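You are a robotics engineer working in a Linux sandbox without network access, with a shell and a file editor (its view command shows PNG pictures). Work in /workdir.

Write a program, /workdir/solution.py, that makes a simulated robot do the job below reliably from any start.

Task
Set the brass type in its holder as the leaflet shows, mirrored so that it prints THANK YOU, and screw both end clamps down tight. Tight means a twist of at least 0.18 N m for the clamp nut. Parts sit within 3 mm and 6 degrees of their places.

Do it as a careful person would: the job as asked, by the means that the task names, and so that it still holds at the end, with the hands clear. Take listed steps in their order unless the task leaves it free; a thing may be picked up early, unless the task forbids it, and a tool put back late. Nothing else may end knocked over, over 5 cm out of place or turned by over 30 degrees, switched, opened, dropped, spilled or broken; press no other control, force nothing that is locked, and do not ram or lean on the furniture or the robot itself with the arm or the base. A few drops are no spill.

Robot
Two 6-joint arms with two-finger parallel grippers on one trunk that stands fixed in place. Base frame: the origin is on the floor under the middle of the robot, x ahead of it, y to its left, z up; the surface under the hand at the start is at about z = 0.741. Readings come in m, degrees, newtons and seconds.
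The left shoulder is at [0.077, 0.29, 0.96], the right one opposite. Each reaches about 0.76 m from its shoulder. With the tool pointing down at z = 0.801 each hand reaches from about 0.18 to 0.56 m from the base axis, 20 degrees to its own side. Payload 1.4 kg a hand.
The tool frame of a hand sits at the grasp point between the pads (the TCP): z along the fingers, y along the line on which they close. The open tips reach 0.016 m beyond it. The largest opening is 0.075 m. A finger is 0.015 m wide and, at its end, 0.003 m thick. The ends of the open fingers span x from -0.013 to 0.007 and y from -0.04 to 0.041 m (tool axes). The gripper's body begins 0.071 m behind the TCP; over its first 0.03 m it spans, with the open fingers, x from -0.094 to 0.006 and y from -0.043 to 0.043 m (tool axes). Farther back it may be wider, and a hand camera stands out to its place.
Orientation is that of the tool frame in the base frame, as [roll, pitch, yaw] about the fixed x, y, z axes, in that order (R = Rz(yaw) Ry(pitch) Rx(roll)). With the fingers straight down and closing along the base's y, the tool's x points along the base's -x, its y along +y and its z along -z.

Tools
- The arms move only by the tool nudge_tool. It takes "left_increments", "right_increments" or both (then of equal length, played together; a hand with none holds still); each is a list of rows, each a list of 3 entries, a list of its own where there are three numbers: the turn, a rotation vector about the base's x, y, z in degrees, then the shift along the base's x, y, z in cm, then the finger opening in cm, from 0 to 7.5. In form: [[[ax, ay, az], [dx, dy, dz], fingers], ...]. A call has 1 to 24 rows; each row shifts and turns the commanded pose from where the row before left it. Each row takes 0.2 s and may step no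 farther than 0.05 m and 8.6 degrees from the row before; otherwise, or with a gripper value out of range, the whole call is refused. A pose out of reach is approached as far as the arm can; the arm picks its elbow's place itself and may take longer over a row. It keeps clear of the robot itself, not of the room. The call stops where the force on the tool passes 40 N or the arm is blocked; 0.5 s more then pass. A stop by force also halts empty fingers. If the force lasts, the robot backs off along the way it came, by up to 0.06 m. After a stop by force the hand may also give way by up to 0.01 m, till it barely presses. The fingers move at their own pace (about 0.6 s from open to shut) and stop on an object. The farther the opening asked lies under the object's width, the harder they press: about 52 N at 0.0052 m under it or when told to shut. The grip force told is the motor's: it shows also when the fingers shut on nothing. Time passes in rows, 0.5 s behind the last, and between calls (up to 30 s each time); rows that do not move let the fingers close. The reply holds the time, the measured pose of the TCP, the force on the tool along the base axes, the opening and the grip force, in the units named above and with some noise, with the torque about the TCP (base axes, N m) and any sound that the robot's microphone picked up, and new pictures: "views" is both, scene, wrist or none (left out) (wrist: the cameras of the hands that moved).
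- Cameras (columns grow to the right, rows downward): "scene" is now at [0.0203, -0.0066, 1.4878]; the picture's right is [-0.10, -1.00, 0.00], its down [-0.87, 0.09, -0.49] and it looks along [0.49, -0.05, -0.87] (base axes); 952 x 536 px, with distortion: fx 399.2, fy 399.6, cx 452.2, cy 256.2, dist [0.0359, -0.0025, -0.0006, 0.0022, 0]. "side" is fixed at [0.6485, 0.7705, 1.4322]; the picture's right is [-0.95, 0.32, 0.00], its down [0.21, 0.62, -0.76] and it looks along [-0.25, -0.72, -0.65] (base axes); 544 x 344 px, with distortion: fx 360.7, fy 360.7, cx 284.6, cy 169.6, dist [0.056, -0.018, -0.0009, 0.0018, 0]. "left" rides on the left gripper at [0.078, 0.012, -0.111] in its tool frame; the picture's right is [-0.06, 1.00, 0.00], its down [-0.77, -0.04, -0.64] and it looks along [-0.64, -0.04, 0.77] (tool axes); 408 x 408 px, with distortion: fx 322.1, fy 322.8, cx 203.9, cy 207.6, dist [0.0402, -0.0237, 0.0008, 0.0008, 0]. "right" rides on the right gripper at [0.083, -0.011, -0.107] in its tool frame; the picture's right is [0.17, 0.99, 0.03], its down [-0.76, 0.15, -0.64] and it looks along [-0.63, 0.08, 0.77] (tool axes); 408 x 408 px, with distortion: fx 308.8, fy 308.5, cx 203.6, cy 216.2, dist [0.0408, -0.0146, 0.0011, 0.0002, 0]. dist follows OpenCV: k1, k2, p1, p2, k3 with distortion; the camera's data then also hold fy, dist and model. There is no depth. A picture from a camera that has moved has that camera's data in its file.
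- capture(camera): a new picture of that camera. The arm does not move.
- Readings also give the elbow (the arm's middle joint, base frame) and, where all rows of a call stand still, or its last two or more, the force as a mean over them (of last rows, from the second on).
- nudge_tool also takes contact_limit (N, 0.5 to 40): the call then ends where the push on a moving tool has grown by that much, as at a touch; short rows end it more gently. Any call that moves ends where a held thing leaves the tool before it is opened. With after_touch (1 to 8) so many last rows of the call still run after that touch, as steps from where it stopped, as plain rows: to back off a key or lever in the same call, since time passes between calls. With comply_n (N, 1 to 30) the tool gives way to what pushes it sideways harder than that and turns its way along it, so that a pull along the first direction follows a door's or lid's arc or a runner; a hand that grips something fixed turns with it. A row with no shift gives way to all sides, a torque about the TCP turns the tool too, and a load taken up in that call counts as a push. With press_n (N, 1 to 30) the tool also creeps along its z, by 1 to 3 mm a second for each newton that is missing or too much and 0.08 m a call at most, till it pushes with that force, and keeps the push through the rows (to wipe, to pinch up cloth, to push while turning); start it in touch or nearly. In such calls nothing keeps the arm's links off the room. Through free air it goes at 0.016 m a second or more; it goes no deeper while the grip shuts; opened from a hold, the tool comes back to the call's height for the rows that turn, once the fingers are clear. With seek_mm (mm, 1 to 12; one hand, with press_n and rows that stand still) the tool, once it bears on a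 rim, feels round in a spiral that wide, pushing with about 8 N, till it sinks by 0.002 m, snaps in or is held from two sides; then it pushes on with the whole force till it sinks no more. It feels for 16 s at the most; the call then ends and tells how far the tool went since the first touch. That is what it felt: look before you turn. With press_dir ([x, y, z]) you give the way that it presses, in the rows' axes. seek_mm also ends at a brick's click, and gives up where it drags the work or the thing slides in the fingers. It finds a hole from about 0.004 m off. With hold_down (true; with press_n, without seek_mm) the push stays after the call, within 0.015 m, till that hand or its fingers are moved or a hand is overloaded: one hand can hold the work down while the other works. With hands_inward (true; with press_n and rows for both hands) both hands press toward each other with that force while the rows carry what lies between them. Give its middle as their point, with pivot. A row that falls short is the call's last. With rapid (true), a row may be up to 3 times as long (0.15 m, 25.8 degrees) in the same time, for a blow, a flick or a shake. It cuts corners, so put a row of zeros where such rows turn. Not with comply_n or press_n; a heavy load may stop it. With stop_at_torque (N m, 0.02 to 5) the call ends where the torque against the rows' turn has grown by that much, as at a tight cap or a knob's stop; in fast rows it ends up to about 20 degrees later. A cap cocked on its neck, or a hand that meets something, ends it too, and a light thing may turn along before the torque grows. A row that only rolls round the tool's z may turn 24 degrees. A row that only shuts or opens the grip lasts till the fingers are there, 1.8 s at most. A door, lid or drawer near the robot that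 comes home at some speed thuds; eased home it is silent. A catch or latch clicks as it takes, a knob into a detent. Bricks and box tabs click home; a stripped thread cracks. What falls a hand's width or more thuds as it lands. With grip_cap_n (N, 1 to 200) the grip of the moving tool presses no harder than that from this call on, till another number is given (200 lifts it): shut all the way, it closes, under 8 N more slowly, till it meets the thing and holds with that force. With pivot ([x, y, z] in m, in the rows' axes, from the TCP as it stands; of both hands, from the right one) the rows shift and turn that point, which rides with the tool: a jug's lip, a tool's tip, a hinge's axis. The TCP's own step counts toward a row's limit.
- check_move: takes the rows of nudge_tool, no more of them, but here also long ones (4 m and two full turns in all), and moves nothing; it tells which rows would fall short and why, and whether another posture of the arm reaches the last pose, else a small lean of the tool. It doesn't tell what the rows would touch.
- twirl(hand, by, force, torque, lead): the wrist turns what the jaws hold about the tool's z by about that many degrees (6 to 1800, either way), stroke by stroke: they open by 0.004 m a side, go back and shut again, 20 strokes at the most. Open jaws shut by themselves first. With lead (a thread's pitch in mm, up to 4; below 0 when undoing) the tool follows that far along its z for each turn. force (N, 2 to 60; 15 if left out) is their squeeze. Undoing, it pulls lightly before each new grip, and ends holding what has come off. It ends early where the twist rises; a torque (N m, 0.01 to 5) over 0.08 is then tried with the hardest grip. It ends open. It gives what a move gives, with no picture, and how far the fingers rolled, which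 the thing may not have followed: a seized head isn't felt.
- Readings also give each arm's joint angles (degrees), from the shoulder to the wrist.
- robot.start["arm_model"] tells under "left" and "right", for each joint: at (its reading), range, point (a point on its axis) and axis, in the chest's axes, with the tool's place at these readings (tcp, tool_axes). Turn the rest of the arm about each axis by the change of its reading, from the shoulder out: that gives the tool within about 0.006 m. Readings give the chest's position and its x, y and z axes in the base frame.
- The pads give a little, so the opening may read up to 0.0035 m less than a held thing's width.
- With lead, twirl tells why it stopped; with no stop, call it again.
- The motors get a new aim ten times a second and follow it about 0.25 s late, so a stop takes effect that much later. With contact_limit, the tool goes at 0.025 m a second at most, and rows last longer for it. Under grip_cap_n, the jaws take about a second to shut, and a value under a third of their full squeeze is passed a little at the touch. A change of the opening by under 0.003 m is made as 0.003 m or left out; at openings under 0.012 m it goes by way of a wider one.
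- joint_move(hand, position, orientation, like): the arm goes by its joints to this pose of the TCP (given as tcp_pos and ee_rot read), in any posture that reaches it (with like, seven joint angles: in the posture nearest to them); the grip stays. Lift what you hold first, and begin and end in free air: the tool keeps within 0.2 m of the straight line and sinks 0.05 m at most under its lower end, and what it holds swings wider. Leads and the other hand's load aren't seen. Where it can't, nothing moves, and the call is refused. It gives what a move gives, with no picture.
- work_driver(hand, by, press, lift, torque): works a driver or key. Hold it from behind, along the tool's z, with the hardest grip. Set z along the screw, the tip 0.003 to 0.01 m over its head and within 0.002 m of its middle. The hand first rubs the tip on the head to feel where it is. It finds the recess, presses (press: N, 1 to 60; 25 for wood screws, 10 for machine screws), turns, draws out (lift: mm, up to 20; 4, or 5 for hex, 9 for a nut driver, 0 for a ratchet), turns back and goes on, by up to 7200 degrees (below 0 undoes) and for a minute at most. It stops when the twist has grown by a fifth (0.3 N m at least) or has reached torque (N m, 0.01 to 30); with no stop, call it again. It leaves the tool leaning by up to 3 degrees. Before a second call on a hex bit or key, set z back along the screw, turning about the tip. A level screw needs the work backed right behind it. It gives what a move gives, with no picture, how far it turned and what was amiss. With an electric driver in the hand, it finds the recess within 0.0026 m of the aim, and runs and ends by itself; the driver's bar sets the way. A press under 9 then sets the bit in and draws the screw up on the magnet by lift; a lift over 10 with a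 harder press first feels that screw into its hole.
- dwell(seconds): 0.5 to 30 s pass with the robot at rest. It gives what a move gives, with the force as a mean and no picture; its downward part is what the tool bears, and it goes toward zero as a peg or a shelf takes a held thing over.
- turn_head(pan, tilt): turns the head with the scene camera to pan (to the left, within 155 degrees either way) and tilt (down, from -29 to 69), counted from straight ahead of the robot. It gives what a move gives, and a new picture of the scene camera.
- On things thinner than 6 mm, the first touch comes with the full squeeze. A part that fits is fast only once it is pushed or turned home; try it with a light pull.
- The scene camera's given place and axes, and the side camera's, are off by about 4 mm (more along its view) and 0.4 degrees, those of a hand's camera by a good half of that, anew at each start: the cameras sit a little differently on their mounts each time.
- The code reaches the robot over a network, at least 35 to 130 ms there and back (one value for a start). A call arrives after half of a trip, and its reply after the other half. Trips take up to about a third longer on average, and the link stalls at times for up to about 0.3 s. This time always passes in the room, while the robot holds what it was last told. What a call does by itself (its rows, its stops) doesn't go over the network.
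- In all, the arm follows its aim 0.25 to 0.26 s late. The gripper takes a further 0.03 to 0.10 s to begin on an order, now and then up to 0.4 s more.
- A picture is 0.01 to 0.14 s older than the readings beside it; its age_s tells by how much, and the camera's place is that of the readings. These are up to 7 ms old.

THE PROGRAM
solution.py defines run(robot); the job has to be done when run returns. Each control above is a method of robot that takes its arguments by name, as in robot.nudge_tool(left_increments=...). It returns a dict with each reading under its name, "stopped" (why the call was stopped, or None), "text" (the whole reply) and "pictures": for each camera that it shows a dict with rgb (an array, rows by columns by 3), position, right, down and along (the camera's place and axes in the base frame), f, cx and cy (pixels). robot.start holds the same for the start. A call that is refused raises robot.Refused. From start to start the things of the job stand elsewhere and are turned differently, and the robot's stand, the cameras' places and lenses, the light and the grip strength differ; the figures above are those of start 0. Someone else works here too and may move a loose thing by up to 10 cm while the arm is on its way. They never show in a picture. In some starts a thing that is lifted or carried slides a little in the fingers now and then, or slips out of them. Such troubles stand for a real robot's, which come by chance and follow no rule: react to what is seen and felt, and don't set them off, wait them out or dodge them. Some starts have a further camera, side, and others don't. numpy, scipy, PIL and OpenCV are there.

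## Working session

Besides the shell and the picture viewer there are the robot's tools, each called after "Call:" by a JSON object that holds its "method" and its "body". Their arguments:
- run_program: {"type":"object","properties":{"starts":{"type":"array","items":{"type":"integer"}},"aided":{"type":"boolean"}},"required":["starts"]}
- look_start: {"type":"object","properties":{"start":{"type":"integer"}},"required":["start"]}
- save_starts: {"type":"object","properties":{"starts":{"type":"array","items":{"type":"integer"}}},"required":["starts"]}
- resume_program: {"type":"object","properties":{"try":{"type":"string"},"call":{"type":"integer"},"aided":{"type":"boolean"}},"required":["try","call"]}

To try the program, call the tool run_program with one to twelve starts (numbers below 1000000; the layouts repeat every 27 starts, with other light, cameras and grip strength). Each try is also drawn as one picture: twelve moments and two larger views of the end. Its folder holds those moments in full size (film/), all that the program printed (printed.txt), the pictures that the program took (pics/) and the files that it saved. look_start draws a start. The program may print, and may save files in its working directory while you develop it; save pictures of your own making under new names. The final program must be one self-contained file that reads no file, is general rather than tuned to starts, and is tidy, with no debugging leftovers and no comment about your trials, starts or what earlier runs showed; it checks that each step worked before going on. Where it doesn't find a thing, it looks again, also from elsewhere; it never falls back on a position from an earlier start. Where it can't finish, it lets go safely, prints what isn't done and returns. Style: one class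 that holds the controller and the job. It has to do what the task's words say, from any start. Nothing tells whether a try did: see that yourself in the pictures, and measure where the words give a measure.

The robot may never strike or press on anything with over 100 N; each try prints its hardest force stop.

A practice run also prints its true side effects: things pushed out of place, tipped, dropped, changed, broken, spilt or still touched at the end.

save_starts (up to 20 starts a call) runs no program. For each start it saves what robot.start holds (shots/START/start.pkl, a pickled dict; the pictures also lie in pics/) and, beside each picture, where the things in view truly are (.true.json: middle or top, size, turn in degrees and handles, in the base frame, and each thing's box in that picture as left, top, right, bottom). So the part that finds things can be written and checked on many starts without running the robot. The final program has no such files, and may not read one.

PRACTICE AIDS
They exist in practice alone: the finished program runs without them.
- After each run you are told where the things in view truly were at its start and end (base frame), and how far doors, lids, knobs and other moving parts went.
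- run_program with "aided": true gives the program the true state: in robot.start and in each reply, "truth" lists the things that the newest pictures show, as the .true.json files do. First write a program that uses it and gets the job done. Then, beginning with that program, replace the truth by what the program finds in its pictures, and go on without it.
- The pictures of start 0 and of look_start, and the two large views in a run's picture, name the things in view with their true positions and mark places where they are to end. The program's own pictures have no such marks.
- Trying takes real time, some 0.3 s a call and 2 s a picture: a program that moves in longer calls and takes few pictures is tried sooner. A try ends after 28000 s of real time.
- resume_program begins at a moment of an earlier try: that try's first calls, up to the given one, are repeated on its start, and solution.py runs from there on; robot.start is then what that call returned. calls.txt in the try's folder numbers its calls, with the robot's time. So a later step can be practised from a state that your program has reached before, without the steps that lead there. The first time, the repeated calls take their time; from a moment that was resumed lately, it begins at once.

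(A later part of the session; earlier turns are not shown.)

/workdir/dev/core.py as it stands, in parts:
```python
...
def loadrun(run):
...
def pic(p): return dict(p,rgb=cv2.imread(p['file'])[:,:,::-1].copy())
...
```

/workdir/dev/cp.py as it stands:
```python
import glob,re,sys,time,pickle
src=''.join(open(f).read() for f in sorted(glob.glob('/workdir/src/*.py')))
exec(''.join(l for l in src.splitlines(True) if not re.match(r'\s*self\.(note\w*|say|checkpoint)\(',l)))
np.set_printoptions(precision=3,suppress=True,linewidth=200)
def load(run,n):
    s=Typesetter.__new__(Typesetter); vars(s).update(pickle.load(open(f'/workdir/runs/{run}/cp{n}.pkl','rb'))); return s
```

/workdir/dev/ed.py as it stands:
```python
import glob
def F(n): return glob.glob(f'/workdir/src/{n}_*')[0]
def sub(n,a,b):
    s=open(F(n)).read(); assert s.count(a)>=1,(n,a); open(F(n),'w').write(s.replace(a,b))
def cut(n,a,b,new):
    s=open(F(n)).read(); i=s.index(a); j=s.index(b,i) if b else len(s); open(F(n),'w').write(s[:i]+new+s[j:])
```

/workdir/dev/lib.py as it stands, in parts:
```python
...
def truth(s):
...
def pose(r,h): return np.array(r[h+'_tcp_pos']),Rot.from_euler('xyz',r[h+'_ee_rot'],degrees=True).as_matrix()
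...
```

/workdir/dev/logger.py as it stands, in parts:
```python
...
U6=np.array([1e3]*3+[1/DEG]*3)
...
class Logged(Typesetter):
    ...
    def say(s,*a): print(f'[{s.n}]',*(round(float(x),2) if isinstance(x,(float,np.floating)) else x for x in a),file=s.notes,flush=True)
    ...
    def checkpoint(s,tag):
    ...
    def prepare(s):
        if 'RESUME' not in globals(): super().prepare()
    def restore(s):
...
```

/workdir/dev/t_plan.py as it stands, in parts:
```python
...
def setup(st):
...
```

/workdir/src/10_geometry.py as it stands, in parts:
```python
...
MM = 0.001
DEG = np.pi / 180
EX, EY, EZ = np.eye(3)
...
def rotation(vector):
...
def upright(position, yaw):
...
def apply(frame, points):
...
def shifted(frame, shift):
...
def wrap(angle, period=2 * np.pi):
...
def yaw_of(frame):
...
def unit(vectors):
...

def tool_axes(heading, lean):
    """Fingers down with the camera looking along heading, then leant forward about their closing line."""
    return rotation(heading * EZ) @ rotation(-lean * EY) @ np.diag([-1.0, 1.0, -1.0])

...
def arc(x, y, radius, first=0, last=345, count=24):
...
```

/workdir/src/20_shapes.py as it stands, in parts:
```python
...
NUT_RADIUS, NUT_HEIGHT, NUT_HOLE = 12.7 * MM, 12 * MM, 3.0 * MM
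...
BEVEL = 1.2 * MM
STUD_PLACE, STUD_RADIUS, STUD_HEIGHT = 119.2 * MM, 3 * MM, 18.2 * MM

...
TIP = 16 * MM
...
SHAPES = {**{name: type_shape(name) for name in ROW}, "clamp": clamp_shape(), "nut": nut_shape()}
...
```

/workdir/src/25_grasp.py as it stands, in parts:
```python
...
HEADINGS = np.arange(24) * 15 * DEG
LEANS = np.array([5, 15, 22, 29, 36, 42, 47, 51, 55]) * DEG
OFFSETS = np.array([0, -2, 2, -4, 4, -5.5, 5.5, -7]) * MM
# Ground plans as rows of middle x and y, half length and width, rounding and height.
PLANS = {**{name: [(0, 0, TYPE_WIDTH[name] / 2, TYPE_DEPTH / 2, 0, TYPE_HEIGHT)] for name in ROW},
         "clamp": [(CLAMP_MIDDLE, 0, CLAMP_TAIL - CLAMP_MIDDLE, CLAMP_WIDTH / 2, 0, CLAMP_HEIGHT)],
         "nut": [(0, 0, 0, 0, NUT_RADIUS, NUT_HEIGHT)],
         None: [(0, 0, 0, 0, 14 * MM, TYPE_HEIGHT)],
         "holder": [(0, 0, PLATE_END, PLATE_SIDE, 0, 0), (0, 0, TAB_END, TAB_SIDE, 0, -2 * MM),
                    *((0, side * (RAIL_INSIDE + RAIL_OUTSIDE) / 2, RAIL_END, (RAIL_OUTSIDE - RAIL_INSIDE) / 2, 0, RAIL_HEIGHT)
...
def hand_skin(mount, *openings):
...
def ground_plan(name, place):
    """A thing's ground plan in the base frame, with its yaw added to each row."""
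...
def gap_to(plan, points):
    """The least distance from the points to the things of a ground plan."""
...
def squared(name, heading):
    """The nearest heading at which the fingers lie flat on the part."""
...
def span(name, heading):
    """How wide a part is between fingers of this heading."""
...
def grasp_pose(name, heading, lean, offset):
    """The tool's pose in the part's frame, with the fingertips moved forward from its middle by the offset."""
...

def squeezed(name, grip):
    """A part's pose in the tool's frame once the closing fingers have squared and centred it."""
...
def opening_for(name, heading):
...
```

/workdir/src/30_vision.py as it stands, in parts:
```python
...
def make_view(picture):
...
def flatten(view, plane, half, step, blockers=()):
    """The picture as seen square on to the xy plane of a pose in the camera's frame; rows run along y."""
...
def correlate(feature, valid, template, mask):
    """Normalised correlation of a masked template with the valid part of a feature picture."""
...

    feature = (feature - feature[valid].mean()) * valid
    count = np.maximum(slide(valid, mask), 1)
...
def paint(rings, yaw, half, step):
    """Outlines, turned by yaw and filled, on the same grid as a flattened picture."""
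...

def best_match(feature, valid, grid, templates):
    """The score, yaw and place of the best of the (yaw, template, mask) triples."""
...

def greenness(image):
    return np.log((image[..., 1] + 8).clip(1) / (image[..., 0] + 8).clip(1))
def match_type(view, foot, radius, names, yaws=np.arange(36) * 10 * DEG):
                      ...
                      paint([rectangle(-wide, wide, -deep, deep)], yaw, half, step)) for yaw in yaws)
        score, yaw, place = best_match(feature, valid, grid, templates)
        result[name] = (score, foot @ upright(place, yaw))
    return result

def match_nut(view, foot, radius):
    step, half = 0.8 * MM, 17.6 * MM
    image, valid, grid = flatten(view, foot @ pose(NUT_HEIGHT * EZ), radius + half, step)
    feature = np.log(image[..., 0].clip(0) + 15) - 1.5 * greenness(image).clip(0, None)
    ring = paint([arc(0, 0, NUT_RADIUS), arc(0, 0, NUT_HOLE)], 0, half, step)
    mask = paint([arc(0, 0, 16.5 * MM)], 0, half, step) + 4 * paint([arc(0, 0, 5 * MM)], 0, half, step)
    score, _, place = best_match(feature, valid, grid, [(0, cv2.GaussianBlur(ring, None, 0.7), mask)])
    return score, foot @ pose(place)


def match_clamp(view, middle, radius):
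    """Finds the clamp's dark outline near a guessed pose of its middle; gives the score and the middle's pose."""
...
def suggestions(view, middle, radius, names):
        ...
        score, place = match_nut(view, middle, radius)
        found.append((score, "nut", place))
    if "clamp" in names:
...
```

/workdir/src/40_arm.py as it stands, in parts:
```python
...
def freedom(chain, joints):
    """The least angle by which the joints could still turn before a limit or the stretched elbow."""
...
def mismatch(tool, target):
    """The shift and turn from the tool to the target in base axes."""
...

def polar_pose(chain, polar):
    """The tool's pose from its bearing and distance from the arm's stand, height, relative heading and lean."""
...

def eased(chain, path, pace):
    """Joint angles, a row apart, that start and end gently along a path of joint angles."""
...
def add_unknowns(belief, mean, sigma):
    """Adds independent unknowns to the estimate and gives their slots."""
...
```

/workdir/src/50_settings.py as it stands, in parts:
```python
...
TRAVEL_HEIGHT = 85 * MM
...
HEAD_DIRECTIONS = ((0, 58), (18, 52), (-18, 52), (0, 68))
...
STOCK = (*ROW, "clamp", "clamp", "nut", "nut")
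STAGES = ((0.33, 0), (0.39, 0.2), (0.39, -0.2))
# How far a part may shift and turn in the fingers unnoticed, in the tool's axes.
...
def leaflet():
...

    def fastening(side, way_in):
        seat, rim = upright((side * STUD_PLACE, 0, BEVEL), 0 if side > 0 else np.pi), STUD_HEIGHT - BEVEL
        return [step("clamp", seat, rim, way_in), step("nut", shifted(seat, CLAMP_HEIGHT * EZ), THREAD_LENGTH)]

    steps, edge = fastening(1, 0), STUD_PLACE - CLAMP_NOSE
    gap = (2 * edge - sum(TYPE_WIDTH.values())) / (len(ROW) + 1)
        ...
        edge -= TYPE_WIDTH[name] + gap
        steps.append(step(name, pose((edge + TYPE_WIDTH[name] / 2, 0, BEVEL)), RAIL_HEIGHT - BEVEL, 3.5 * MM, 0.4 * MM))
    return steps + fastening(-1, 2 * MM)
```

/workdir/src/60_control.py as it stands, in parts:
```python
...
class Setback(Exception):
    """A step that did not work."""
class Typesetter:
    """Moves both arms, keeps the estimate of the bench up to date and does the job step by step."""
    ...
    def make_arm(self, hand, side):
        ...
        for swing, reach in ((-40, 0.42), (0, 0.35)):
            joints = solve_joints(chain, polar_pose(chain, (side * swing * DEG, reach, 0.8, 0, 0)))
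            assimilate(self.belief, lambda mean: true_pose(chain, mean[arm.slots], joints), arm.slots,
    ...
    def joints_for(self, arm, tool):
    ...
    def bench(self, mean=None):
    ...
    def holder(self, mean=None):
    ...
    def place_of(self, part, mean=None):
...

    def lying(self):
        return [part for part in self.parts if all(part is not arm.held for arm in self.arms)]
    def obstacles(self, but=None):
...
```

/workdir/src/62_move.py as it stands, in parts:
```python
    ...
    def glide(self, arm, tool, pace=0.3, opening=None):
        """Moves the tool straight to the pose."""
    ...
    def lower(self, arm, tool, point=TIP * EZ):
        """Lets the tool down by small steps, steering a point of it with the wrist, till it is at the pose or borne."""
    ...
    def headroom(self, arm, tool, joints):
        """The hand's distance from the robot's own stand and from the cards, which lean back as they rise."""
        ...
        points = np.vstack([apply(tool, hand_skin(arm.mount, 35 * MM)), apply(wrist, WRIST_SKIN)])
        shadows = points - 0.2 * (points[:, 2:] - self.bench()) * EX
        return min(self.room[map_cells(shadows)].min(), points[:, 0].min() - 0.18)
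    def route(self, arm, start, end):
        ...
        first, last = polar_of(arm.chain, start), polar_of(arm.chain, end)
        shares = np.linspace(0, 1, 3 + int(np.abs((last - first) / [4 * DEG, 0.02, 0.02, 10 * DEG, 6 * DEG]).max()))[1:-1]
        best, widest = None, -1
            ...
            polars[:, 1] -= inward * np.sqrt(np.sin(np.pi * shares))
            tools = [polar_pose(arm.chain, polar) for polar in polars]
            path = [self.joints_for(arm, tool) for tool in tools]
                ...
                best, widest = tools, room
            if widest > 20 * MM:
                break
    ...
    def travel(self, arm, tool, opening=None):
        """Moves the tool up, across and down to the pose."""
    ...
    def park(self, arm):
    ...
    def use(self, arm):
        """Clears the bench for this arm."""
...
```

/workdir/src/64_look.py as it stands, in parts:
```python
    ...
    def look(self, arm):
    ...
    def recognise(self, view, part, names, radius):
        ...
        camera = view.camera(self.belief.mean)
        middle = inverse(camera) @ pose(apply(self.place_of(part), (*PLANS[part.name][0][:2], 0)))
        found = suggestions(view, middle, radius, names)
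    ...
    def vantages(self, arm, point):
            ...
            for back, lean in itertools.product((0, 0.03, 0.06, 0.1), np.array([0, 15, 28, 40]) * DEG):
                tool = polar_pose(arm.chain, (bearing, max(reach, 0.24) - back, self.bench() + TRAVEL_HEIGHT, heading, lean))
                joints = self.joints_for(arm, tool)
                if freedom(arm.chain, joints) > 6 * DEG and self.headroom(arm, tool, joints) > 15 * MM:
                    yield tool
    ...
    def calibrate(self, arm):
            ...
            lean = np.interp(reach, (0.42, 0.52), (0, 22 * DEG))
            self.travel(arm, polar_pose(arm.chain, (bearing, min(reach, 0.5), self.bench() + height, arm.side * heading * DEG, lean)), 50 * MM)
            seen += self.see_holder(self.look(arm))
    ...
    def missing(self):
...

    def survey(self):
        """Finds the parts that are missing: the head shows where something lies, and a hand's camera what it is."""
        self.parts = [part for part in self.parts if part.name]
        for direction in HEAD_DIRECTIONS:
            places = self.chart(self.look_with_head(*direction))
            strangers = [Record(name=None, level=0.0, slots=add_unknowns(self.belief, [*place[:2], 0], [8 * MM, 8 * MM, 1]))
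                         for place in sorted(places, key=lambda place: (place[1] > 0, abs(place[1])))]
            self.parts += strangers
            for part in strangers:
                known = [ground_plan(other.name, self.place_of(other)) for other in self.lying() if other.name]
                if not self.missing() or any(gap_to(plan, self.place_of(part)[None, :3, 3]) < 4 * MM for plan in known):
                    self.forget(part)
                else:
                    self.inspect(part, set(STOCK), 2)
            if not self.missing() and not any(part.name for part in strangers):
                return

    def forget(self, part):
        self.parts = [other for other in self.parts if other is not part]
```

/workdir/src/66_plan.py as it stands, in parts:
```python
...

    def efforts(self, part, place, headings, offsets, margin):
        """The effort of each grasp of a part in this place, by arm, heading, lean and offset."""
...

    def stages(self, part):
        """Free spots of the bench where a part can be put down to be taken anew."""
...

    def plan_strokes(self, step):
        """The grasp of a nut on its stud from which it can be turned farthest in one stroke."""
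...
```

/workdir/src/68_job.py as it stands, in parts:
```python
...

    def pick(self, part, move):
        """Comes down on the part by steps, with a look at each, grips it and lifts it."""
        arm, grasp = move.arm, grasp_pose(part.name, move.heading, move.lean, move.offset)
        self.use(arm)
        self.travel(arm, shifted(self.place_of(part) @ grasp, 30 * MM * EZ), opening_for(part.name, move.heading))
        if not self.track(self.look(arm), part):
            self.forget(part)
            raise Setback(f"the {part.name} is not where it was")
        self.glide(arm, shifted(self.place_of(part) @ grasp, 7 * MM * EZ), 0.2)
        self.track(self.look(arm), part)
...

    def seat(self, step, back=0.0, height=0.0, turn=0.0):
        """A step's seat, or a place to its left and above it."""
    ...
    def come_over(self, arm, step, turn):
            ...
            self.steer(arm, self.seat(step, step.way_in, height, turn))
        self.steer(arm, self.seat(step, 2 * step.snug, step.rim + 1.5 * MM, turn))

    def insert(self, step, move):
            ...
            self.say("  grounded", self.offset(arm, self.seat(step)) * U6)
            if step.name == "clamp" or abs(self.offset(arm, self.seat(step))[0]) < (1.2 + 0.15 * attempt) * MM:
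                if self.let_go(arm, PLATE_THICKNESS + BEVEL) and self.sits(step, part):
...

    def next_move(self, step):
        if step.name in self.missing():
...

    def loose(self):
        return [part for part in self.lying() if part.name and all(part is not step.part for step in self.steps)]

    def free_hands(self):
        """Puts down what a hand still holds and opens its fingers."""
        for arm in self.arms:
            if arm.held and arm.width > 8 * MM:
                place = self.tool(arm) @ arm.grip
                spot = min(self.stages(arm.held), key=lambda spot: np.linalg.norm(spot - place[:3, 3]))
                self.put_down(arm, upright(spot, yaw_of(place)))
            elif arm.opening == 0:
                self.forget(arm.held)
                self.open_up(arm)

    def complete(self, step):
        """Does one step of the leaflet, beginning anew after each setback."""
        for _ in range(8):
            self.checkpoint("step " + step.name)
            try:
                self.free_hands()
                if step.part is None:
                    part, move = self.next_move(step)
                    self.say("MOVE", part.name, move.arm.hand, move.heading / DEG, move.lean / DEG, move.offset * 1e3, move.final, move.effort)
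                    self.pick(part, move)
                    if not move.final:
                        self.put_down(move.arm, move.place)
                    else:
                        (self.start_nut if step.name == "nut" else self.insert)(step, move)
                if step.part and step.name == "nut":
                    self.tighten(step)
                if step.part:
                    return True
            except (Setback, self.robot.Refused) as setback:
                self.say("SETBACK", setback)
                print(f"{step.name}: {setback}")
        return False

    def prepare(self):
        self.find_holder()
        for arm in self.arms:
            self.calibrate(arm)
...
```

```bash
cd /workdir/dev; cp -r ../src /tmp/src_034; python3 - <<'E'
from ed import *
sub(10,'''def tool_axes(heading, lean):
    """Fingers down with the camera looking along heading, then leant forward about their closing line."""
    return rotation(heading * EZ) @ rotation(-lean * EY) @ np.diag([-1.0, 1.0, -1.0])''',
'''def tool_axes(heading, lean, bank=0.0):
    """Fingers down with the camera looking along heading, then swung to the left by bank and forward by lean."""
    return rotation(heading * EZ) @ rotation(bank * EX) @ rotation(-lean * EY) @ np.diag([-1.0, 1.0, -1.0])''')
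sub(20,"119.2 * MM","119.65 * MM")
cut(30,"def match_nut","def match_clamp",'''def match_nut(view, foot, radius):
    """Finds a disc without the bench's tint that has a dark hole in its middle; gives the score and its pose."""
    step, half = 0.8 * MM, 17.6 * MM
    image, valid, grid = flatten(view, foot @ pose(NUT_HEIGHT * EZ), radius + half, step)
    hole, face, body, margin = (paint([arc(0, 0, r)], 0, half, step) for r in (NUT_HOLE, 8 * MM, NUT_RADIUS, 16.5 * MM))
    score, place = peak((correlate(-greenness(image), valid, body, margin)
                         + correlate(-np.log(image.mean(2).clip(0) + 15), valid, hole, face)) / 2, grid)
    return score, foot @ pose(place)


''')
cut(30,"def best_match","def greenness",'''def peak(scores, grid):
    """The best of a template's scores and the place on the grid that its middle has there."""
    border = (len(grid) - len(scores)) // 2
    return float(scores.max()), grid[border:, border:][np.unravel_index(scores.argmax(), scores.shape)]


def best_match(feature, valid, grid, templates):
    """The score and the pose on the grid of the best of the (yaw, template, mask) triples."""
    score, place, yaw = max(((*peak(correlate(feature, valid, template, mask), grid), yaw)
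                             for yaw, template, mask in templates), key=lambda match: match[0])
    return score, upright(place, yaw)


''')
sub(30,"feature = (feature - feature[valid].mean()) * valid","feature = (feature - feature.mean()) * valid")
sub(30,'''        score, yaw, place = best_match(feature, valid, grid, templates)
        result[name] = (score, foot @ upright(place, yaw))''','''        score, place = best_match(feature, valid, grid, templates)
        result[name] = (score, foot @ place)''')
sub(30,'''    score, yaw, place = best_match(feature, valid, grid, templates)
    return score, middle @ upright(place, yaw)''','''    score, place = best_match(feature, valid, grid, templates)
    return score, middle @ place''')
sub(30,'''        found.append((score, "nut", place))''','''        if score > 0.82:
            found.append((score, "nut", place))''')
cut(40,"def polar_pose","def eased",'''def polar_pose(chain, bearing, reach, height, heading=0.0, lean=0.0, bank=0.0):
    """The tool's pose from its bearing and distance from the arm's stand; heading counts from the bearing."""
    x, y = chain.points[0, :2] + reach * np.array([np.cos(bearing), np.sin(bearing)])
    return pose((x, y, height), tool_axes(bearing + heading, lean, bank))


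def polar_of(chain, tool):
    x, y = tool[:2, 3] - chain.points[0, :2]
    bearing, heading = np.arctan2(y, x), np.arctan2(-tool[0, 1], tool[1, 1])
    return np.array([bearing, np.hypot(x, y), tool[2, 3], wrap(heading - bearing),
                     np.arctan2(-tool[2, 0], -tool[2, 2]), np.arcsin(tool[2, 1])])


''')
sub(60,"polar_pose(chain, (side * swing * DEG, reach, 0.8, 0, 0))","polar_pose(chain, side * swing * DEG, reach, 0.8)")
sub(62,"[4 * DEG, 0.02, 0.02, 10 * DEG, 6 * DEG]","[4 * DEG, 0.02, 0.02, 10 * DEG, 6 * DEG, 6 * DEG]")
sub(62,"polar_pose(arm.chain, polar)","polar_pose(arm.chain, *polar)")
sub(64,"polar_pose(arm.chain, (bearing, max(reach, 0.24) - back, self.bench() + TRAVEL_HEIGHT, heading, lean))","polar_pose(arm.chain, bearing, max(reach, 0.24) - back, self.bench() + TRAVEL_HEIGHT, heading, lean)")
sub(64,"polar_pose(arm.chain, (bearing, min(reach, 0.5), self.bench() + height, arm.side * heading * DEG, lean))","polar_pose(arm.chain, bearing, min(reach, 0.5), self.bench() + height, arm.side * heading * DEG, lean)")
# settings
sub(50,"def fastening(side, way_in):","def fastening(side, way_in, snug):")
sub(50,'step("clamp", seat, rim, way_in)','step("clamp", seat, rim, way_in, snug)')
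sub(50,"fastening(1, 0)","fastening(1, 0, -0.9 * MM)")
sub(50,"fastening(-1, 2 * MM)","fastening(-1, 2 * MM, 0)")
sub(50,"3.5 * MM, 0.4 * MM))","3.5 * MM, 0.3 * MM))")
sub(50,"STAGES = ","# Farther than this from both arms, the hand's camera comes so low in a grasp that the set row would be in its way.\nFAR = 0.625\nSTAGES = ")
sub(68,"self.seat(step, 2 * step.snug, step.rim + 1.5 * MM, turn)","self.seat(step, step.way_in / 4, step.rim + 1.5 * MM, turn)")
sub(68,'''if step.name == "clamp" or abs(self.offset(arm, self.seat(step))[0])''','''if abs(self.offset(arm, self.seat(step, -step.snug))[0])''')
sub(60,'''    def lying(self):''','''    def middle_of(self, part):
        return apply(self.place_of(part), (*PLANS[part.name][0][:2], 0))

    def remoteness(self, point):
        return min(polar_of(arm.chain, pose(point))[1] for arm in self.arms)

    def lying(self):''')
sub(64,"pose(apply(self.place_of(part), (*PLANS[part.name][0][:2], 0)))","pose(self.middle_of(part))")
cut(64,"    def survey","    def forget",'''    def survey(self):
        """Finds the parts that are missing: the head shows where something lies, and a hand's camera what it is."""
        self.parts = [part for part in self.parts if part.name]
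        for radius, direction in itertools.product((0.47, 0.8), HEAD_DIRECTIONS):
            places = [place for place in self.chart(self.look_with_head(*direction))
                      if np.linalg.norm(place - self.holder()[:3, 3]) < radius]
            strangers = [Record(name=None, level=0.0, slots=add_unknowns(self.belief, [*place[:2], 0], [8 * MM, 8 * MM, 1]))
                         for place in sorted(places, key=lambda place: (place[1] > 0, abs(place[1])))]
            self.parts += strangers
            for part in strangers:
                known = [ground_plan(other.name, self.place_of(other)) for other in self.lying() if other.name]
                if not self.missing() or any(gap_to(plan, self.middle_of(part)[None]) < 4 * MM for plan in known):
                    self.forget(part)
                else:
                    self.inspect(part, set(STOCK))
            if not self.missing() and not any(part.name for part in strangers):
                return

''')
cut(66,"    def efforts","    def stages",'''    def elbowroom(self, tool, hand, plan):
        """The distance from the points of a hand to the things of a ground plan; none if they near the bench."""
        points, floor = apply(tool, hand), self.bench()
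        height = points[:, 2].min() - floor
        return min(gap_to(plan, points[points[:, 2] < floor + 50 * MM]), height + 3 * MM) if height > 2 * MM else 0.0

    def efforts(self, part, place, headings, offsets, margin):
        """The effort of each grasp of a part in this place, by arm, heading, lean and offset."""
        table, plan = np.full((len(self.arms), len(HEADINGS), len(LEANS), len(offsets)), np.inf), self.obstacles(part)
        plan = plan[np.linalg.norm(plan[:, :2] - place[:2, 3], axis=1) < 0.22 + plan[:, 2]]
        for (a, arm), h, (l, lean) in itertools.product(enumerate(self.arms), np.flatnonzero(headings), enumerate(LEANS)):
            hand = hand_skin(arm.mount, span(part.name, HEADINGS[h]), opening_for(part.name, HEADINGS[h]))
            for o, offset in enumerate(offsets):
                tool = place @ grasp_pose(part.name, HEADINGS[h], lean, offset)
                effort = self.effort(arm, tool, lean) if o == 0 or lean > 45 * DEG else effort
                room = self.elbowroom(tool, hand, plan) if effort < np.inf else 0.0
                if room > margin:
                    table[a, h, l, o] = effort + abs(offset) / (8 * MM) + 1.5 * np.exp((margin - room) / (1.5 * MM))
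        return table

''')
sub(66,'''    def plan_strokes''','''    def plan_sweep(self, part):
        """A push with the shut fingers' flank, which reaches farther than a grasp, that brings a part nearer."""
        middle, plan, options = self.middle_of(part), self.obstacles(part), []
        body = apply(self.place_of(part), SHAPES[part.name].box)
        for arm, side, angle, bank in itertools.product(self.arms, (-1, 1), np.arange(40, 121, 10) * DEG, SWEEP_BANKS):
            heading = polar_of(arm.chain, pose(middle))[0] - side * angle
            touch, hand = sweep_pose(body, heading, side * bank), hand_skin(arm.mount, 0)
            way = touch[:3, 0]
            for length in np.arange(-10, 81, 10) * MM:
                tool = shifted(touch, length * way)
                if self.effort(arm, tool, bank) == np.inf or self.elbowroom(tool, hand, plan) < 5 * MM \\
                        or length > 0 and gap_to(plan, body + length * way) < 15 * MM:
                    break
                options.append(Record(gain=self.remoteness(middle) - self.remoteness(middle + length * way), arm=arm,
                                      start=shifted(touch, -10 * MM * way), end=tool, shift=length * way))
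        return max((option for option in options if option.gain > 12 * MM), key=lambda option: option.gain, default=None)

    def plan_strokes''')
sub(25,"def squeezed",'''def sweep_pose(body, heading, bank):
    """The tool's pose with the flank on the camera's side against a part, and the tips a little past its middle."""
    axes, middle = tool_axes(heading, 0, bank), body[::2].mean(0)
    past = 0.55 * np.ptp(body[:, 2]) * unit(axes[:, 2] * [1, 1, 0])
    behind = (((body - middle) @ axes[:, 0]).min() - 6 * MM) * axes[:, 0]
    return pose(middle + past + behind + 5.5 * MM * EZ - TIP * axes[:, 2], axes)


def squeezed''')
sub(25,"OFFSETS = ","SWEEP_BANKS = np.array([55, 50, 45]) * DEG\nOFFSETS = ")
sub(68,'''    def seat(self''','''    def sweep(self, part, move):
        """Pushes a part along the bench and sees where it has got to."""
        arm, planned = move.arm, self.middle_of(part)
        self.say("SWEEP", part.name, arm.hand, polar_of(arm.chain, move.start) * [1 / DEG, 1e3, 1e3, 1 / DEG, 1 / DEG, 1 / DEG], move.shift * 1e3, move.gain * 1e3)
        self.use(arm)
        self.travel(arm, shifted(move.start, 30 * MM * EZ), 0)
        self.confirm(arm, part)
        self.glide(arm, shifted(move.start, self.middle_of(part) - planned + 5 * MM * EZ), 0.2)
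        self.track(self.look(arm), part)
        start, end = (shifted(tool, self.middle_of(part) - planned) for tool in (move.start, move.end))
        self.lower(arm, start)
        self.glide(arm, end, 0.12)
        self.say("  swept", mismatch(end, self.tool(arm)) * U6)
        self.glide(arm, shifted(end, -8 * MM * unit(move.shift)), 0.12)
        self.belief.mean[part.slots[:2]] += move.shift[:2]
        if not self.inspect(part, {part.name}):
            self.forget(part)

    def seat(self''')
sub(68,'''        if not self.track(self.look(arm), part):
            self.forget(part)
            raise Setback(f"the {part.name} is not where it was")
''','''        self.confirm(arm, part)
''')
sub(68,'''    def pick(self''','''    def confirm(self, arm, part):
        if not self.track(self.look(arm), part):
            self.forget(part)
            raise Setback(f"the {part.name} is not where it was")

    def pick(self''')
sub(68,'''        self.use(arm)
        self.travel(arm, shifted(self.place_of(part) @ grasp, 30''','''        self.say("MOVE", part.name, move.arm.hand, move.heading / DEG, move.lean / DEG, move.offset * 1e3, move.final, move.effort)
        self.use(arm)
        self.travel(arm, shifted(self.place_of(part) @ grasp, 30''')
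cut(68,"    def next_move",None,'''    def loose(self):
        return [part for part in self.lying() if part.name and all(part is not step.part for step in self.steps)]

    def free_hands(self):
        """Puts down what a hand still holds and opens its fingers."""
        for arm in self.arms:
            if arm.held and arm.width > 8 * MM:
                place = self.tool(arm) @ arm.grip
                spot = min(self.stages(arm.held), key=lambda spot: np.linalg.norm(spot - place[:3, 3]))
                self.put_down(arm, upright(spot, yaw_of(place)))
            elif arm.opening == 0:
                self.forget(arm.held)
                self.open_up(arm)

    def set_aside(self, part):
        """Moves a part to a free spot near the robot; False if it cannot be gripped where it is."""
        move = self.plan(part, self.seat([step for step in self.steps if step.name == part.name][-1]), at_once=False)
        if move:
            self.pick(part, move)
            self.put_down(move.arm, move.place)
        return bool(move)

    def get_at(self, part):
        """Pushes a part that cannot be gripped nearer, or else takes its nearest neighbour away."""
        middle = self.middle_of(part)
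        move = self.plan_sweep(part) if self.remoteness(middle) > FAR else None
        others = sorted(self.loose(), key=lambda other: np.linalg.norm(self.middle_of(other) - middle))
        if move:
            self.sweep(part, move)
        elif not any(self.set_aside(other) for other in others[1:4]):
            self.forget(part)
            raise Setback(f"there is no way to grip the {part.name}")

    def gather(self):
        """Brings one of the far parts nearer; True if none is left."""
        if self.missing():
            self.survey()
        part = min((part for part in self.loose() if self.remoteness(self.middle_of(part)) > FAR),
                   key=lambda part: self.remoteness(self.middle_of(part)), default=None)
        if part and not self.set_aside(part):
            self.get_at(part)
        return part is None

    def advance(self, step):
        """Makes the next move of a step; True once the step is done."""
        if step.part is None:
            if all(part.name != step.name for part in self.loose()):
                self.survey()
            moves = [(part, self.plan(part, self.seat(step))) for part in self.loose() if part.name == step.name]
            if not moves:
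                raise Setback(f"the {step.name} was not found")
            part, move = min(moves, key=lambda pair: pair[1].effort if pair[1] else np.inf)
            if move is None:
                return self.get_at(part)
            self.pick(part, move)
            if not move.final:
                return self.put_down(move.arm, move.place)
            (self.start_nut if step.name == "nut" else self.insert)(step, move)
        if step.part and step.name == "nut":
            self.tighten(step)
        return step.part is not None

    def persist(self, action, *arguments):
        """Repeats an action, beginning anew after each setback, till it tells that it is done."""
        for _ in range(12):
            self.checkpoint(action.__name__ + " " + " ".join(step.name for step in arguments))
            try:
                self.free_hands()
                if action(*arguments):
                    return True
            except (Setback, self.robot.Refused) as setback:
                self.say("SETBACK", setback)
                print(f"Setback: {setback}")
        return False

    def prepare(self):
        if self.room is None:
            self.find_holder()
        for arm in self.arms:
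            self.calibrate(arm)
        return True

    def stand_back(self):
        for arm in self.arms:
            self.park(arm)
        return True

    def work(self):
        if self.persist(self.prepare):
            self.persist(self.gather)
            for step in self.steps:
                step.done = step.done or self.persist(self.advance, step)
                if not step.done:
                    break
        self.persist(self.stand_back)
        undone = [step.name for step in self.steps if not step.done]
        print("Not done: " + ", ".join(undone) if undone else "The type is set and both clamps are tight.")
''')
E
sed -i "s/        if 'RESUME' not in globals(): super().prepare()/        return 'RESUME' in globals() or super().prepare()/" logger.py
python3 t_tmp.py 2>&1 | tail -4
cat > t_tmp2.py <<'E'
from cp import *
import os
n=sorted(int(f[2:-4]) for f in os.listdir('/workdir/runs/034_start35') if f.startswith('cp')); print(n)
s=load('034_start35',n[-1]); p=[p for p in s.parts if p.name=='T'][0]
for q in s.parts: print(q.name,s.middle_of(q)[:2],end='; ')
t=time.time(); m=s.plan_sweep(p); print(time.time()-t, m and (m.arm.hand,polar_of(m.arm.chain,m.start)/[DEG,1,1,DEG,DEG,DEG],m.shift,m.gain))
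E
python3 t_tmp2.py
```

```text
type 188 min [0.32 0.33 0.11 0.18 0.31] mean [0.49 0.51 0.55 0.46 0.5 ] max [0.74 0.77 0.78 0.78 0.79]
clamp 48 min [0.31 0.32 0.07 0.06 0.27] mean [0.65 0.67 0.54 0.8  0.51] max [0.79 0.81 0.65 0.98 0.75]
nut 47 min [0.87 0.87 0.81 0.92 0.96] mean [0.91 0.92 0.88 0.96 0.99] max [0.97 0.97 0.96 0.98 1.  ]
None 41 min [ 0.14  0.15 -0.09  0.04  0.15] mean [0.33 0.34 0.31 0.37 0.5 ] max [0.51 0.53 0.57 0.58 0.77]
[60, 110, 225]
T [ 0.694 -0.021]; H [ 0.57  -0.057]; K [ 0.375 -0.094]; heart [ 0.57 -0.18]; nut [ 0.475 -0.121]; clamp [ 0.476 -0.11 ]; nut [ 0.501 -0.393]; Y [0.365 0.053]; O [0.515 0.166]; U [0.393 0.24 ]; clamp [0.536 0.276]; A [0.478 0.291]; N [ 0.619 -0.027]; 0.039293527603149414 None
```

```bash
cd /workdir/dev; cat > t_tmp2.py <<'E'
import sys; sys.argv=['x']
from t_plan import *
np.set_printoptions(precision=3,suppress=True,linewidth=200)
def load(run,n):
    s=Typesetter.__new__(Typesetter); vars(s).update(pickle.load(open(f'/workdir/runs/{run}/cp{n}.pkl','rb'))); return s
def why(s,part):
    middle, plan = s.middle_of(part), s.obstacles(part)
    body = apply(s.place_of(part), SHAPES[part.name].box)
    for arm, side in itertools.product(s.arms, (-1, 1)):
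      for bank in SWEEP_BANKS:
        out=[]
        for angle in np.arange(40, 121, 10) * DEG:
            heading = polar_of(arm.chain, pose(middle))[0] - side * angle
            touch, hand = sweep_pose(body, heading, side * bank), hand_skin(arm.mount, 0); way = touch[:3, 0]; w='ok'
            for length in np.arange(-10, 81, 10) * MM:
                tool = shifted(touch, length * way); j=s.joints_for(arm,tool)
                if freedom(arm.chain,j)<3*DEG: w='reach'; break
                if s.effort(arm, tool, bank) == np.inf: w='card'; break
                if s.elbowroom(tool, hand, plan) < 5 * MM: w='room'; break
                if length > 0 and gap_to(plan, body + length * way) < 15 * MM: w='hit'; break
            out.append(f'{w}{length*1e3:.0f}')
        print(arm.hand,side,round(bank/DEG),*out)
def sim(s):
    for k in range(12):
        part=min((p for p in s.loose() if s.remoteness(s.middle_of(p))>FAR),key=lambda p:s.remoteness(s.middle_of(p)),default=None)
        if part is None: return print('  done')
        def aside(p):
            m=s.plan(p,s.seat([st for st in s.steps if st.name==p.name][-1]),False)
            if m: print('  aside',p.name,round(s.remoteness(s.middle_of(p)),3),m.arm.hand,round(m.lean/DEG),m.offset,round((m.heading-squared(p.name,m.heading))/DEG)); s.belief.mean[p.slots]=[*m.place[:2,3],yaw_of(m.place)]
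            return m
        if aside(part): continue
        m=s.plan_sweep(part)
        if m: print('  sweep',part.name,m.arm.hand,polar_of(m.arm.chain,m.start)/[DEG,1,1,DEG,DEG,DEG],m.shift,round(m.gain,3)); s.belief.mean[part.slots[:2]]+=m.shift[:2]; continue
        if WHY: why(s,part)
        middle=s.middle_of(part)
        if not any(aside(o) for o in sorted(s.loose(), key=lambda other: np.linalg.norm(s.middle_of(other) - middle))[1:4]): return print('  FAIL')
WHY=0
if __name__=='__main__':
  print(35); s=load('034_start35',225); why(s,s.parts[0]); sim(s)
  for st in (7,12,39,66,8,6,11,17): print(st); sim(setup(st))
E
python3 t_tmp2.py
```

```text
35
left -1 55 reach-10 reach-10 reach-10 reach-10 reach-10 card-10 card-10 card-10 card-10
left -1 50 reach-10 reach-10 reach-10 reach-10 reach-10 reach-10 card-10 card-10 card-10
left -1 45 reach-10 reach-10 reach-10 reach-10 reach-10 reach-10 reach-10 card-10 card-10
left 1 55 reach-10 reach-10 reach-10 reach-10 reach-10 card-10 card-10 card-10 card-10
left 1 50 reach-10 reach-10 reach-10 reach-10 reach-10 reach-10 card-10 card-10 card-10
left 1 45 reach-10 reach-10 reach-10 reach-10 reach-10 reach-10 reach-10 card-10 card-10
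right -1 55 reach-10 reach-10 reach-10 reach-10 card-10 card-10 card-10 card-10 card-10
right -1 50 reach-10 reach-10 reach-10 reach-10 reach-10 card-10 card-10 card-10 card-10
right -1 45 reach-10 reach-10 reach-10 reach-10 reach-10 card-10 card-10 card-10 card-10
right 1 55 reach-10 reach-10 reach-10 reach-10 card-10 card-10 card-10 card-10 card-10
right 1 50 reach-10 reach-10 reach-10 reach-10 reach-10 card-10 card-10 card-10 card-10
right 1 45 reach-10 reach-10 reach-10 reach-10 reach-10 card-10 card-10 card-10 card-10
  aside N 0.622 right 36 0.0 0
  aside H 0.565 right 29 0.0 0
  aside heart 0.524 right 29 0.0 0
  aside O 0.474 left 15 0.0 0
  aside K 0.377 left 15 0.0 0
  aside K 0.453 left 15 0.0 0
  aside K 0.453 left 15 0.0 0
  aside K 0.453 left 15 0.0 0
  aside K 0.453 left 15 0.0 0
  aside K 0.453 left 15 0.0 0
  aside K 0.453 left 15 0.0 0
  aside K 0.453 left 15 0.0 0
7
  aside N 0.674 right 51 -0.0055 0
  sweep clamp right [ 23.007   0.687   0.752 -86.817  -0.     45.   ] [-0.035  0.072  0.   ] 0.061
  aside clamp 0.626 left 36 0.0 0
  done
12
  sweep H right [ 24.257   0.721   0.752 -87.843  -0.     55.   ] [-0.036  0.072  0.   ] 0.059
  aside H 0.645 left 47 0.0 0
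  done
39
  sweep H right [ 24.264   0.721   0.752 -87.843  -0.     55.   ] [-0.036  0.072  0.   ] 0.059
  aside H 0.645 left 47 0.0 0
  done
66
  sweep H right [ 24.272   0.721   0.752 -87.844  -0.     55.   ] [-0.036  0.072  0.   ] 0.059
  aside H 0.645 left 47 0.0 0
  done
8
  aside T 0.694 left 55 -0.007 0
  done
6
  aside nut 0.669 right 47 0.0 0
  done
11
  aside U 0.634 right 42 0.0 0
  aside N 0.659 left 51 0.0 0
  done
17
  aside clamp 0.657 right 47 0.0 -15
  done
```

```bash
cd /workdir/dev; python3 - <<'E'
import cv2,numpy as np,glob
a=cv2.imread('/workdir/runs/034_start35/chart3.png'); f=sorted(glob.glob('/workdir/runs/034_start35/pics/*_scene.png'))[1]
b=cv2.imread(f)[:360,150:811]
c=[cv2.imread(f'/workdir/shots/{s}/pics/000_scene.png')[:361,150:811] for s in (12,39)]
b=np.pad(b,((0,1),(0,0),(0,0)))
print(a.shape,b.shape); cv2.imwrite('/tmp/m.png',np.vstack([np.hstack([a,b]),np.hstack(c)]))
from lib import truth
for s in (7,8,12,39,66): print(s,[(t['name'],t['centre'],t['yaw']) for t in truth(s) if 'card' in t['name'] or 'leaf' in t['name']])
E
```

```text
(361, 661, 3) (361, 661, 3)
7 []
8 [('proof card', [0.725, -0.271, 0.848], -93.0)]
12 []
39 []
66 []
```

View /tmp/m.png

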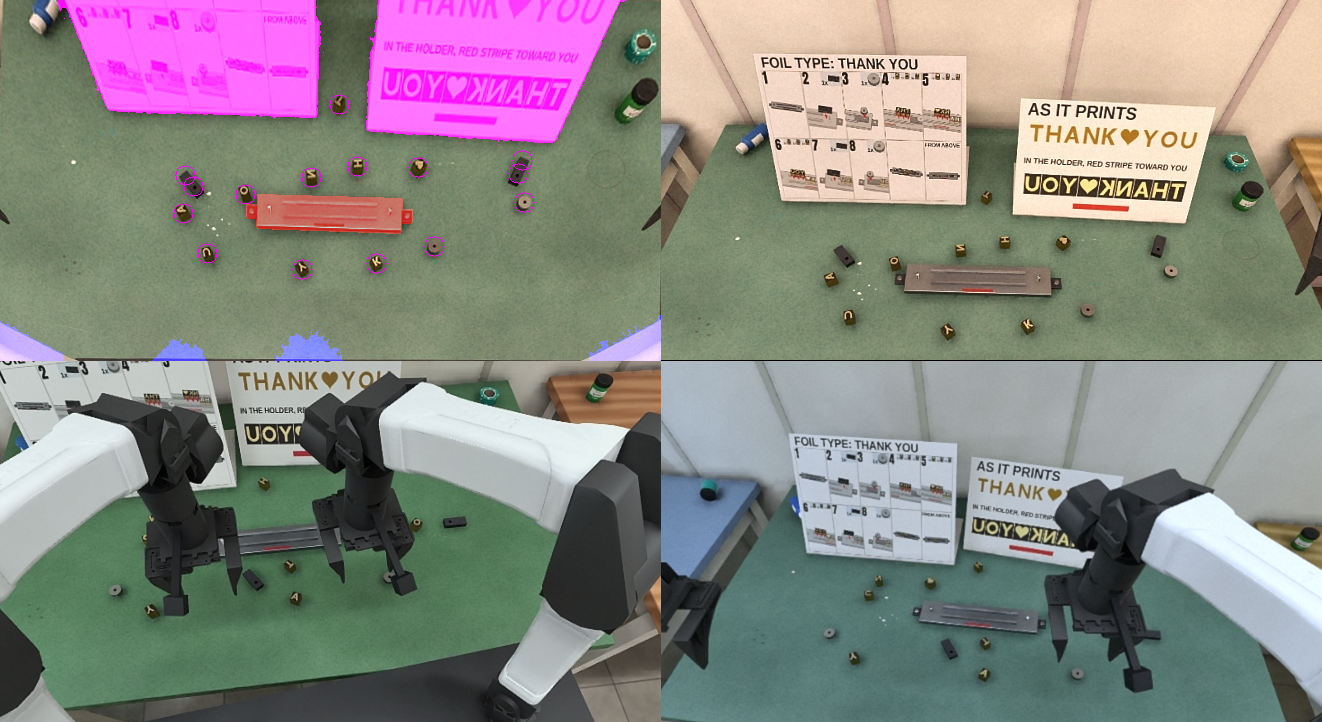

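```bash
cd /workdir/dev; python3 - <<'E'
from core import *
L=loadrun('034_start35'); p=L[3]['r']['pictures']['scene']; v=make_view(pic(p)); z=0.7415
def ray(u,h):
    q=cv2.undistortPoints(np.array([[u]],float),np.array([[v.focal[0],0,v.centre[0]],[0,v.focal[1],v.centre[1]],[0,0,1]]),v.lens)[0,0]
    d=v.pose[:3,:3]@np.r_[q,1]; o=v.pose[:3,3]; return o+d*(z+h-o[2])/d[2]
for n,u,h in (('leaf br',(966,205),0.003),('leaf tr',(967,56),0.265),('leaf bl',(779,200),.003),('leaf tl',(753,54),.265),('proof bl',(1013,214),.003),('proof tl',(1021,99),.213),('proof br',(1186,223),.003),('proof tr',(1215,107),.213)):
    print(n,ray((u[0]-661+150,u[1]),h))
E
cat > t_tmp3.py <<'E'
from t_tmp2 import *
s=load('034_start35',225); T=s.parts[0]; s.parts=[p for p in s.parts if p.name!='N']; P=s.place_of(T); plan=s.obstacles(T)
for arm in s.arms:
  for h in HEADINGS:
    rel=wrap(h+yaw_of(P)-polar_of(arm.chain,P)[0])
    if abs(rel)>30*DEG: continue
    print(arm.hand,round(rel/DEG),'skew',round((h-squared('T',h))/DEG),end=': ')
    for l in LEANS[-3:]:
      for o in (0,-.004,-.007):
        t=P@grasp_pose('T',h,l,o); j=s.joints_for(arm,t)
        print('-' if j is None else f"{freedom(arm.chain,j)/DEG:.0f}/{s.headroom(arm,t,j)*1e3:.0f}/{s.elbowroom(t,hand_skin(arm.mount,.035),plan)*1e3:.0f}",end=' ')
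      print('|',end=' ')
    print()
E
python3 t_tmp3.py
```

```text
leaf br [0.6748 0.0275 0.7445]
leaf tr [0.8217 0.022  1.0065]
leaf bl [0.6905 0.4523 0.7445]
leaf tl [0.8325 0.4385 1.0065]
proof bl [ 0.649  -0.0765  0.7445]
proof tl [ 0.7621 -0.0827  0.9545]
proof br [ 0.625  -0.4542  0.7445]
proof tr [ 0.7416 -0.4564  0.9545]
left -23 skew -15: - - - | - - - | - - - | 
left -8 skew 0: - - - | - - - | 4/0/7 7/0/7 9/0/7 | 
left 7 skew 15: - - - | - - - | 5/0/7 8/0/7 9/0/7 | 
left 22 skew 30: - - - | - - - | - - - | 
right -29 skew 30: - - - | - - - | 3/2/9 6/3/9 8/3/9 | 
right -14 skew -45: - - -2/0/14 | 7/0/8 9/0/12 10/0/11 | 13/0/8 14/0/9 15/0/9 | 
right 1 skew -30: - 1/0/10 5/0/13 | 9/0/7 11/0/11 12/0/14 | 15/0/7 16/0/9 17/0/9 | 
right 16 skew -15: - - - | 5/0/14 8/0/14 9/0/14 | 12/0/9 14/0/9 15/0/9 | 
```

```bash
cd /workdir/dev; python3 - <<'E'
from ed import *
sub(62,"points - 0.2 * (points","points - CARD_SLOPE * (points")
sub(50,"STAGES = ","CARD_SLOPE = 0.45\nSTAGES = ")
sub(68,'''        others = sorted(self.loose(), key=lambda other: np.linalg.norm(self.middle_of(other) - middle))
        if move:
            self.sweep(part, move)
        elif not any(self.set_aside(other) for other in others[1:4]):''','''        others = {np.linalg.norm(self.middle_of(other) - middle): other for other in self.loose()}
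        if move:
            self.sweep(part, move)
        elif not any(self.set_aside(others[distance]) for distance in sorted(others) if 0 < distance < 0.2):''')
E
python3 t_tmp3.py; python3 t_tmp2.py | head -18
```

```text
left -23 skew -15: - - - | - - - | - - - | 
left -8 skew 0: - - - | - - - | 4/4/7 7/4/7 9/4/7 | 
left 7 skew 15: - - - | - - - | 5/14/7 8/16/7 9/16/7 | 
left 22 skew 30: - - - | - - - | - - - | 
right -29 skew 30: - - - | - - - | 3/13/9 6/17/9 8/19/9 | 
right -14 skew -45: - - -2/2/14 | 7/2/8 9/3/12 10/4/11 | 13/4/8 14/6/9 15/7/9 | 
right 1 skew -30: - 1/0/10 5/0/13 | 9/0/7 11/0/11 12/0/14 | 15/0/7 16/0/9 17/0/9 | 
right 16 skew -15: - - - | 5/0/14 8/0/14 9/0/14 | 12/0/9 14/0/9 15/0/9 | 
35
left -1 55 reach-10 reach-10 reach-10 reach-10 reach-10 card-10 card-10 card-10 card-10
left -1 50 reach-10 reach-10 reach-10 reach-10 reach-10 reach-10 card-10 card-10 card-10
left -1 45 reach-10 reach-10 reach-10 reach-10 reach-10 reach-10 reach-10 card-10 card-10
left 1 55 reach-10 reach-10 reach-10 reach-10 reach-10 card-10 room-10 card-10 card-10
left 1 50 reach-10 reach-10 reach-10 reach-10 reach-10 reach-10 card-10 card-10 card-10
left 1 45 reach-10 reach-10 reach-10 reach-10 reach-10 reach-10 reach-10 card0 card-10
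right -1 55 reach-10 reach-10 reach-10 reach-10 card-10 card-10 card-10 card-10 card-10
right -1 50 reach-10 reach-10 reach-10 reach-10 reach-10 card-10 card-10 card-10 card-10
right -1 45 reach-10 reach-10 reach-10 reach-10 reach-10 card-10 card-10 card-10 card-10
right 1 55 reach-10 reach-10 reach-10 reach-10 card-10 card-10 card-10 card-10 card-10
right 1 50 reach-10 reach-10 reach-10 reach-10 reach-10 card-10 card-10 card-10 card-10
right 1 45 reach-10 reach-10 reach-10 reach-10 reach-10 card-10 card-10 card-10 card-10
  aside T 0.692 left 55 -0.007 15
  done
7
  aside N 0.674 right 51 -0.0055 0
  sweep clamp right [ 23.007   0.687   0.752 -86.817  -0.     45.   ] [-0.035  0.072  0.   ] 0.061
```

```bash
cd /workdir/dev; python3 - <<'E'
from ed import *
sub(62,"points - CARD_SLOPE * (points[:, 2:] - self.bench()) * EX","points - (CARD_SLOPE * (points[:, 2:] - self.bench()) + 7 * MM) * EX")
sub(62,"if widest > 20 * MM:","if widest > 40 * MM:")
sub(64,"self.headroom(arm, tool, joints) > 15 * MM","self.headroom(arm, tool, joints) > 25 * MM")
E
python3 t_tmp3.py; python3 t_tmp2.py | sed -n 14,16p
cat > x_gather.py <<'E'
class G(Logged):
    def work(s):
        s.persist(s.prepare); print(s.persist(s.gather)); s.checkpoint('end')
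JOB=G
E
cd ..; python3 dev/build.py dev/x_gather.py
```

```text
left -23 skew -15: - - - | - - - | - - - | 
left -8 skew 0: - - - | - - - | 4/8/7 7/10/7 9/11/7 | 
left 7 skew 15: - - - | - - - | 5/18/7 8/19/7 9/19/7 | 
left 22 skew 30: - - - | - - - | - - - | 
right -29 skew 30: - - - | - - - | 3/17/9 6/20/9 8/23/9 | 
right -14 skew -45: - - -2/6/14 | 7/4/8 9/6/12 10/7/11 | 13/8/8 14/11/9 15/13/9 | 
right 1 skew -30: - 1/0/10 5/0/13 | 9/0/7 11/0/11 12/2/14 | 15/0/7 16/0/9 17/2/9 | 
right 16 skew -15: - - - | 5/0/14 8/0/14 9/0/14 | 12/0/9 14/0/9 15/0/9 | 
  aside T 0.692 left 55 -0.007 0
  done
7
```

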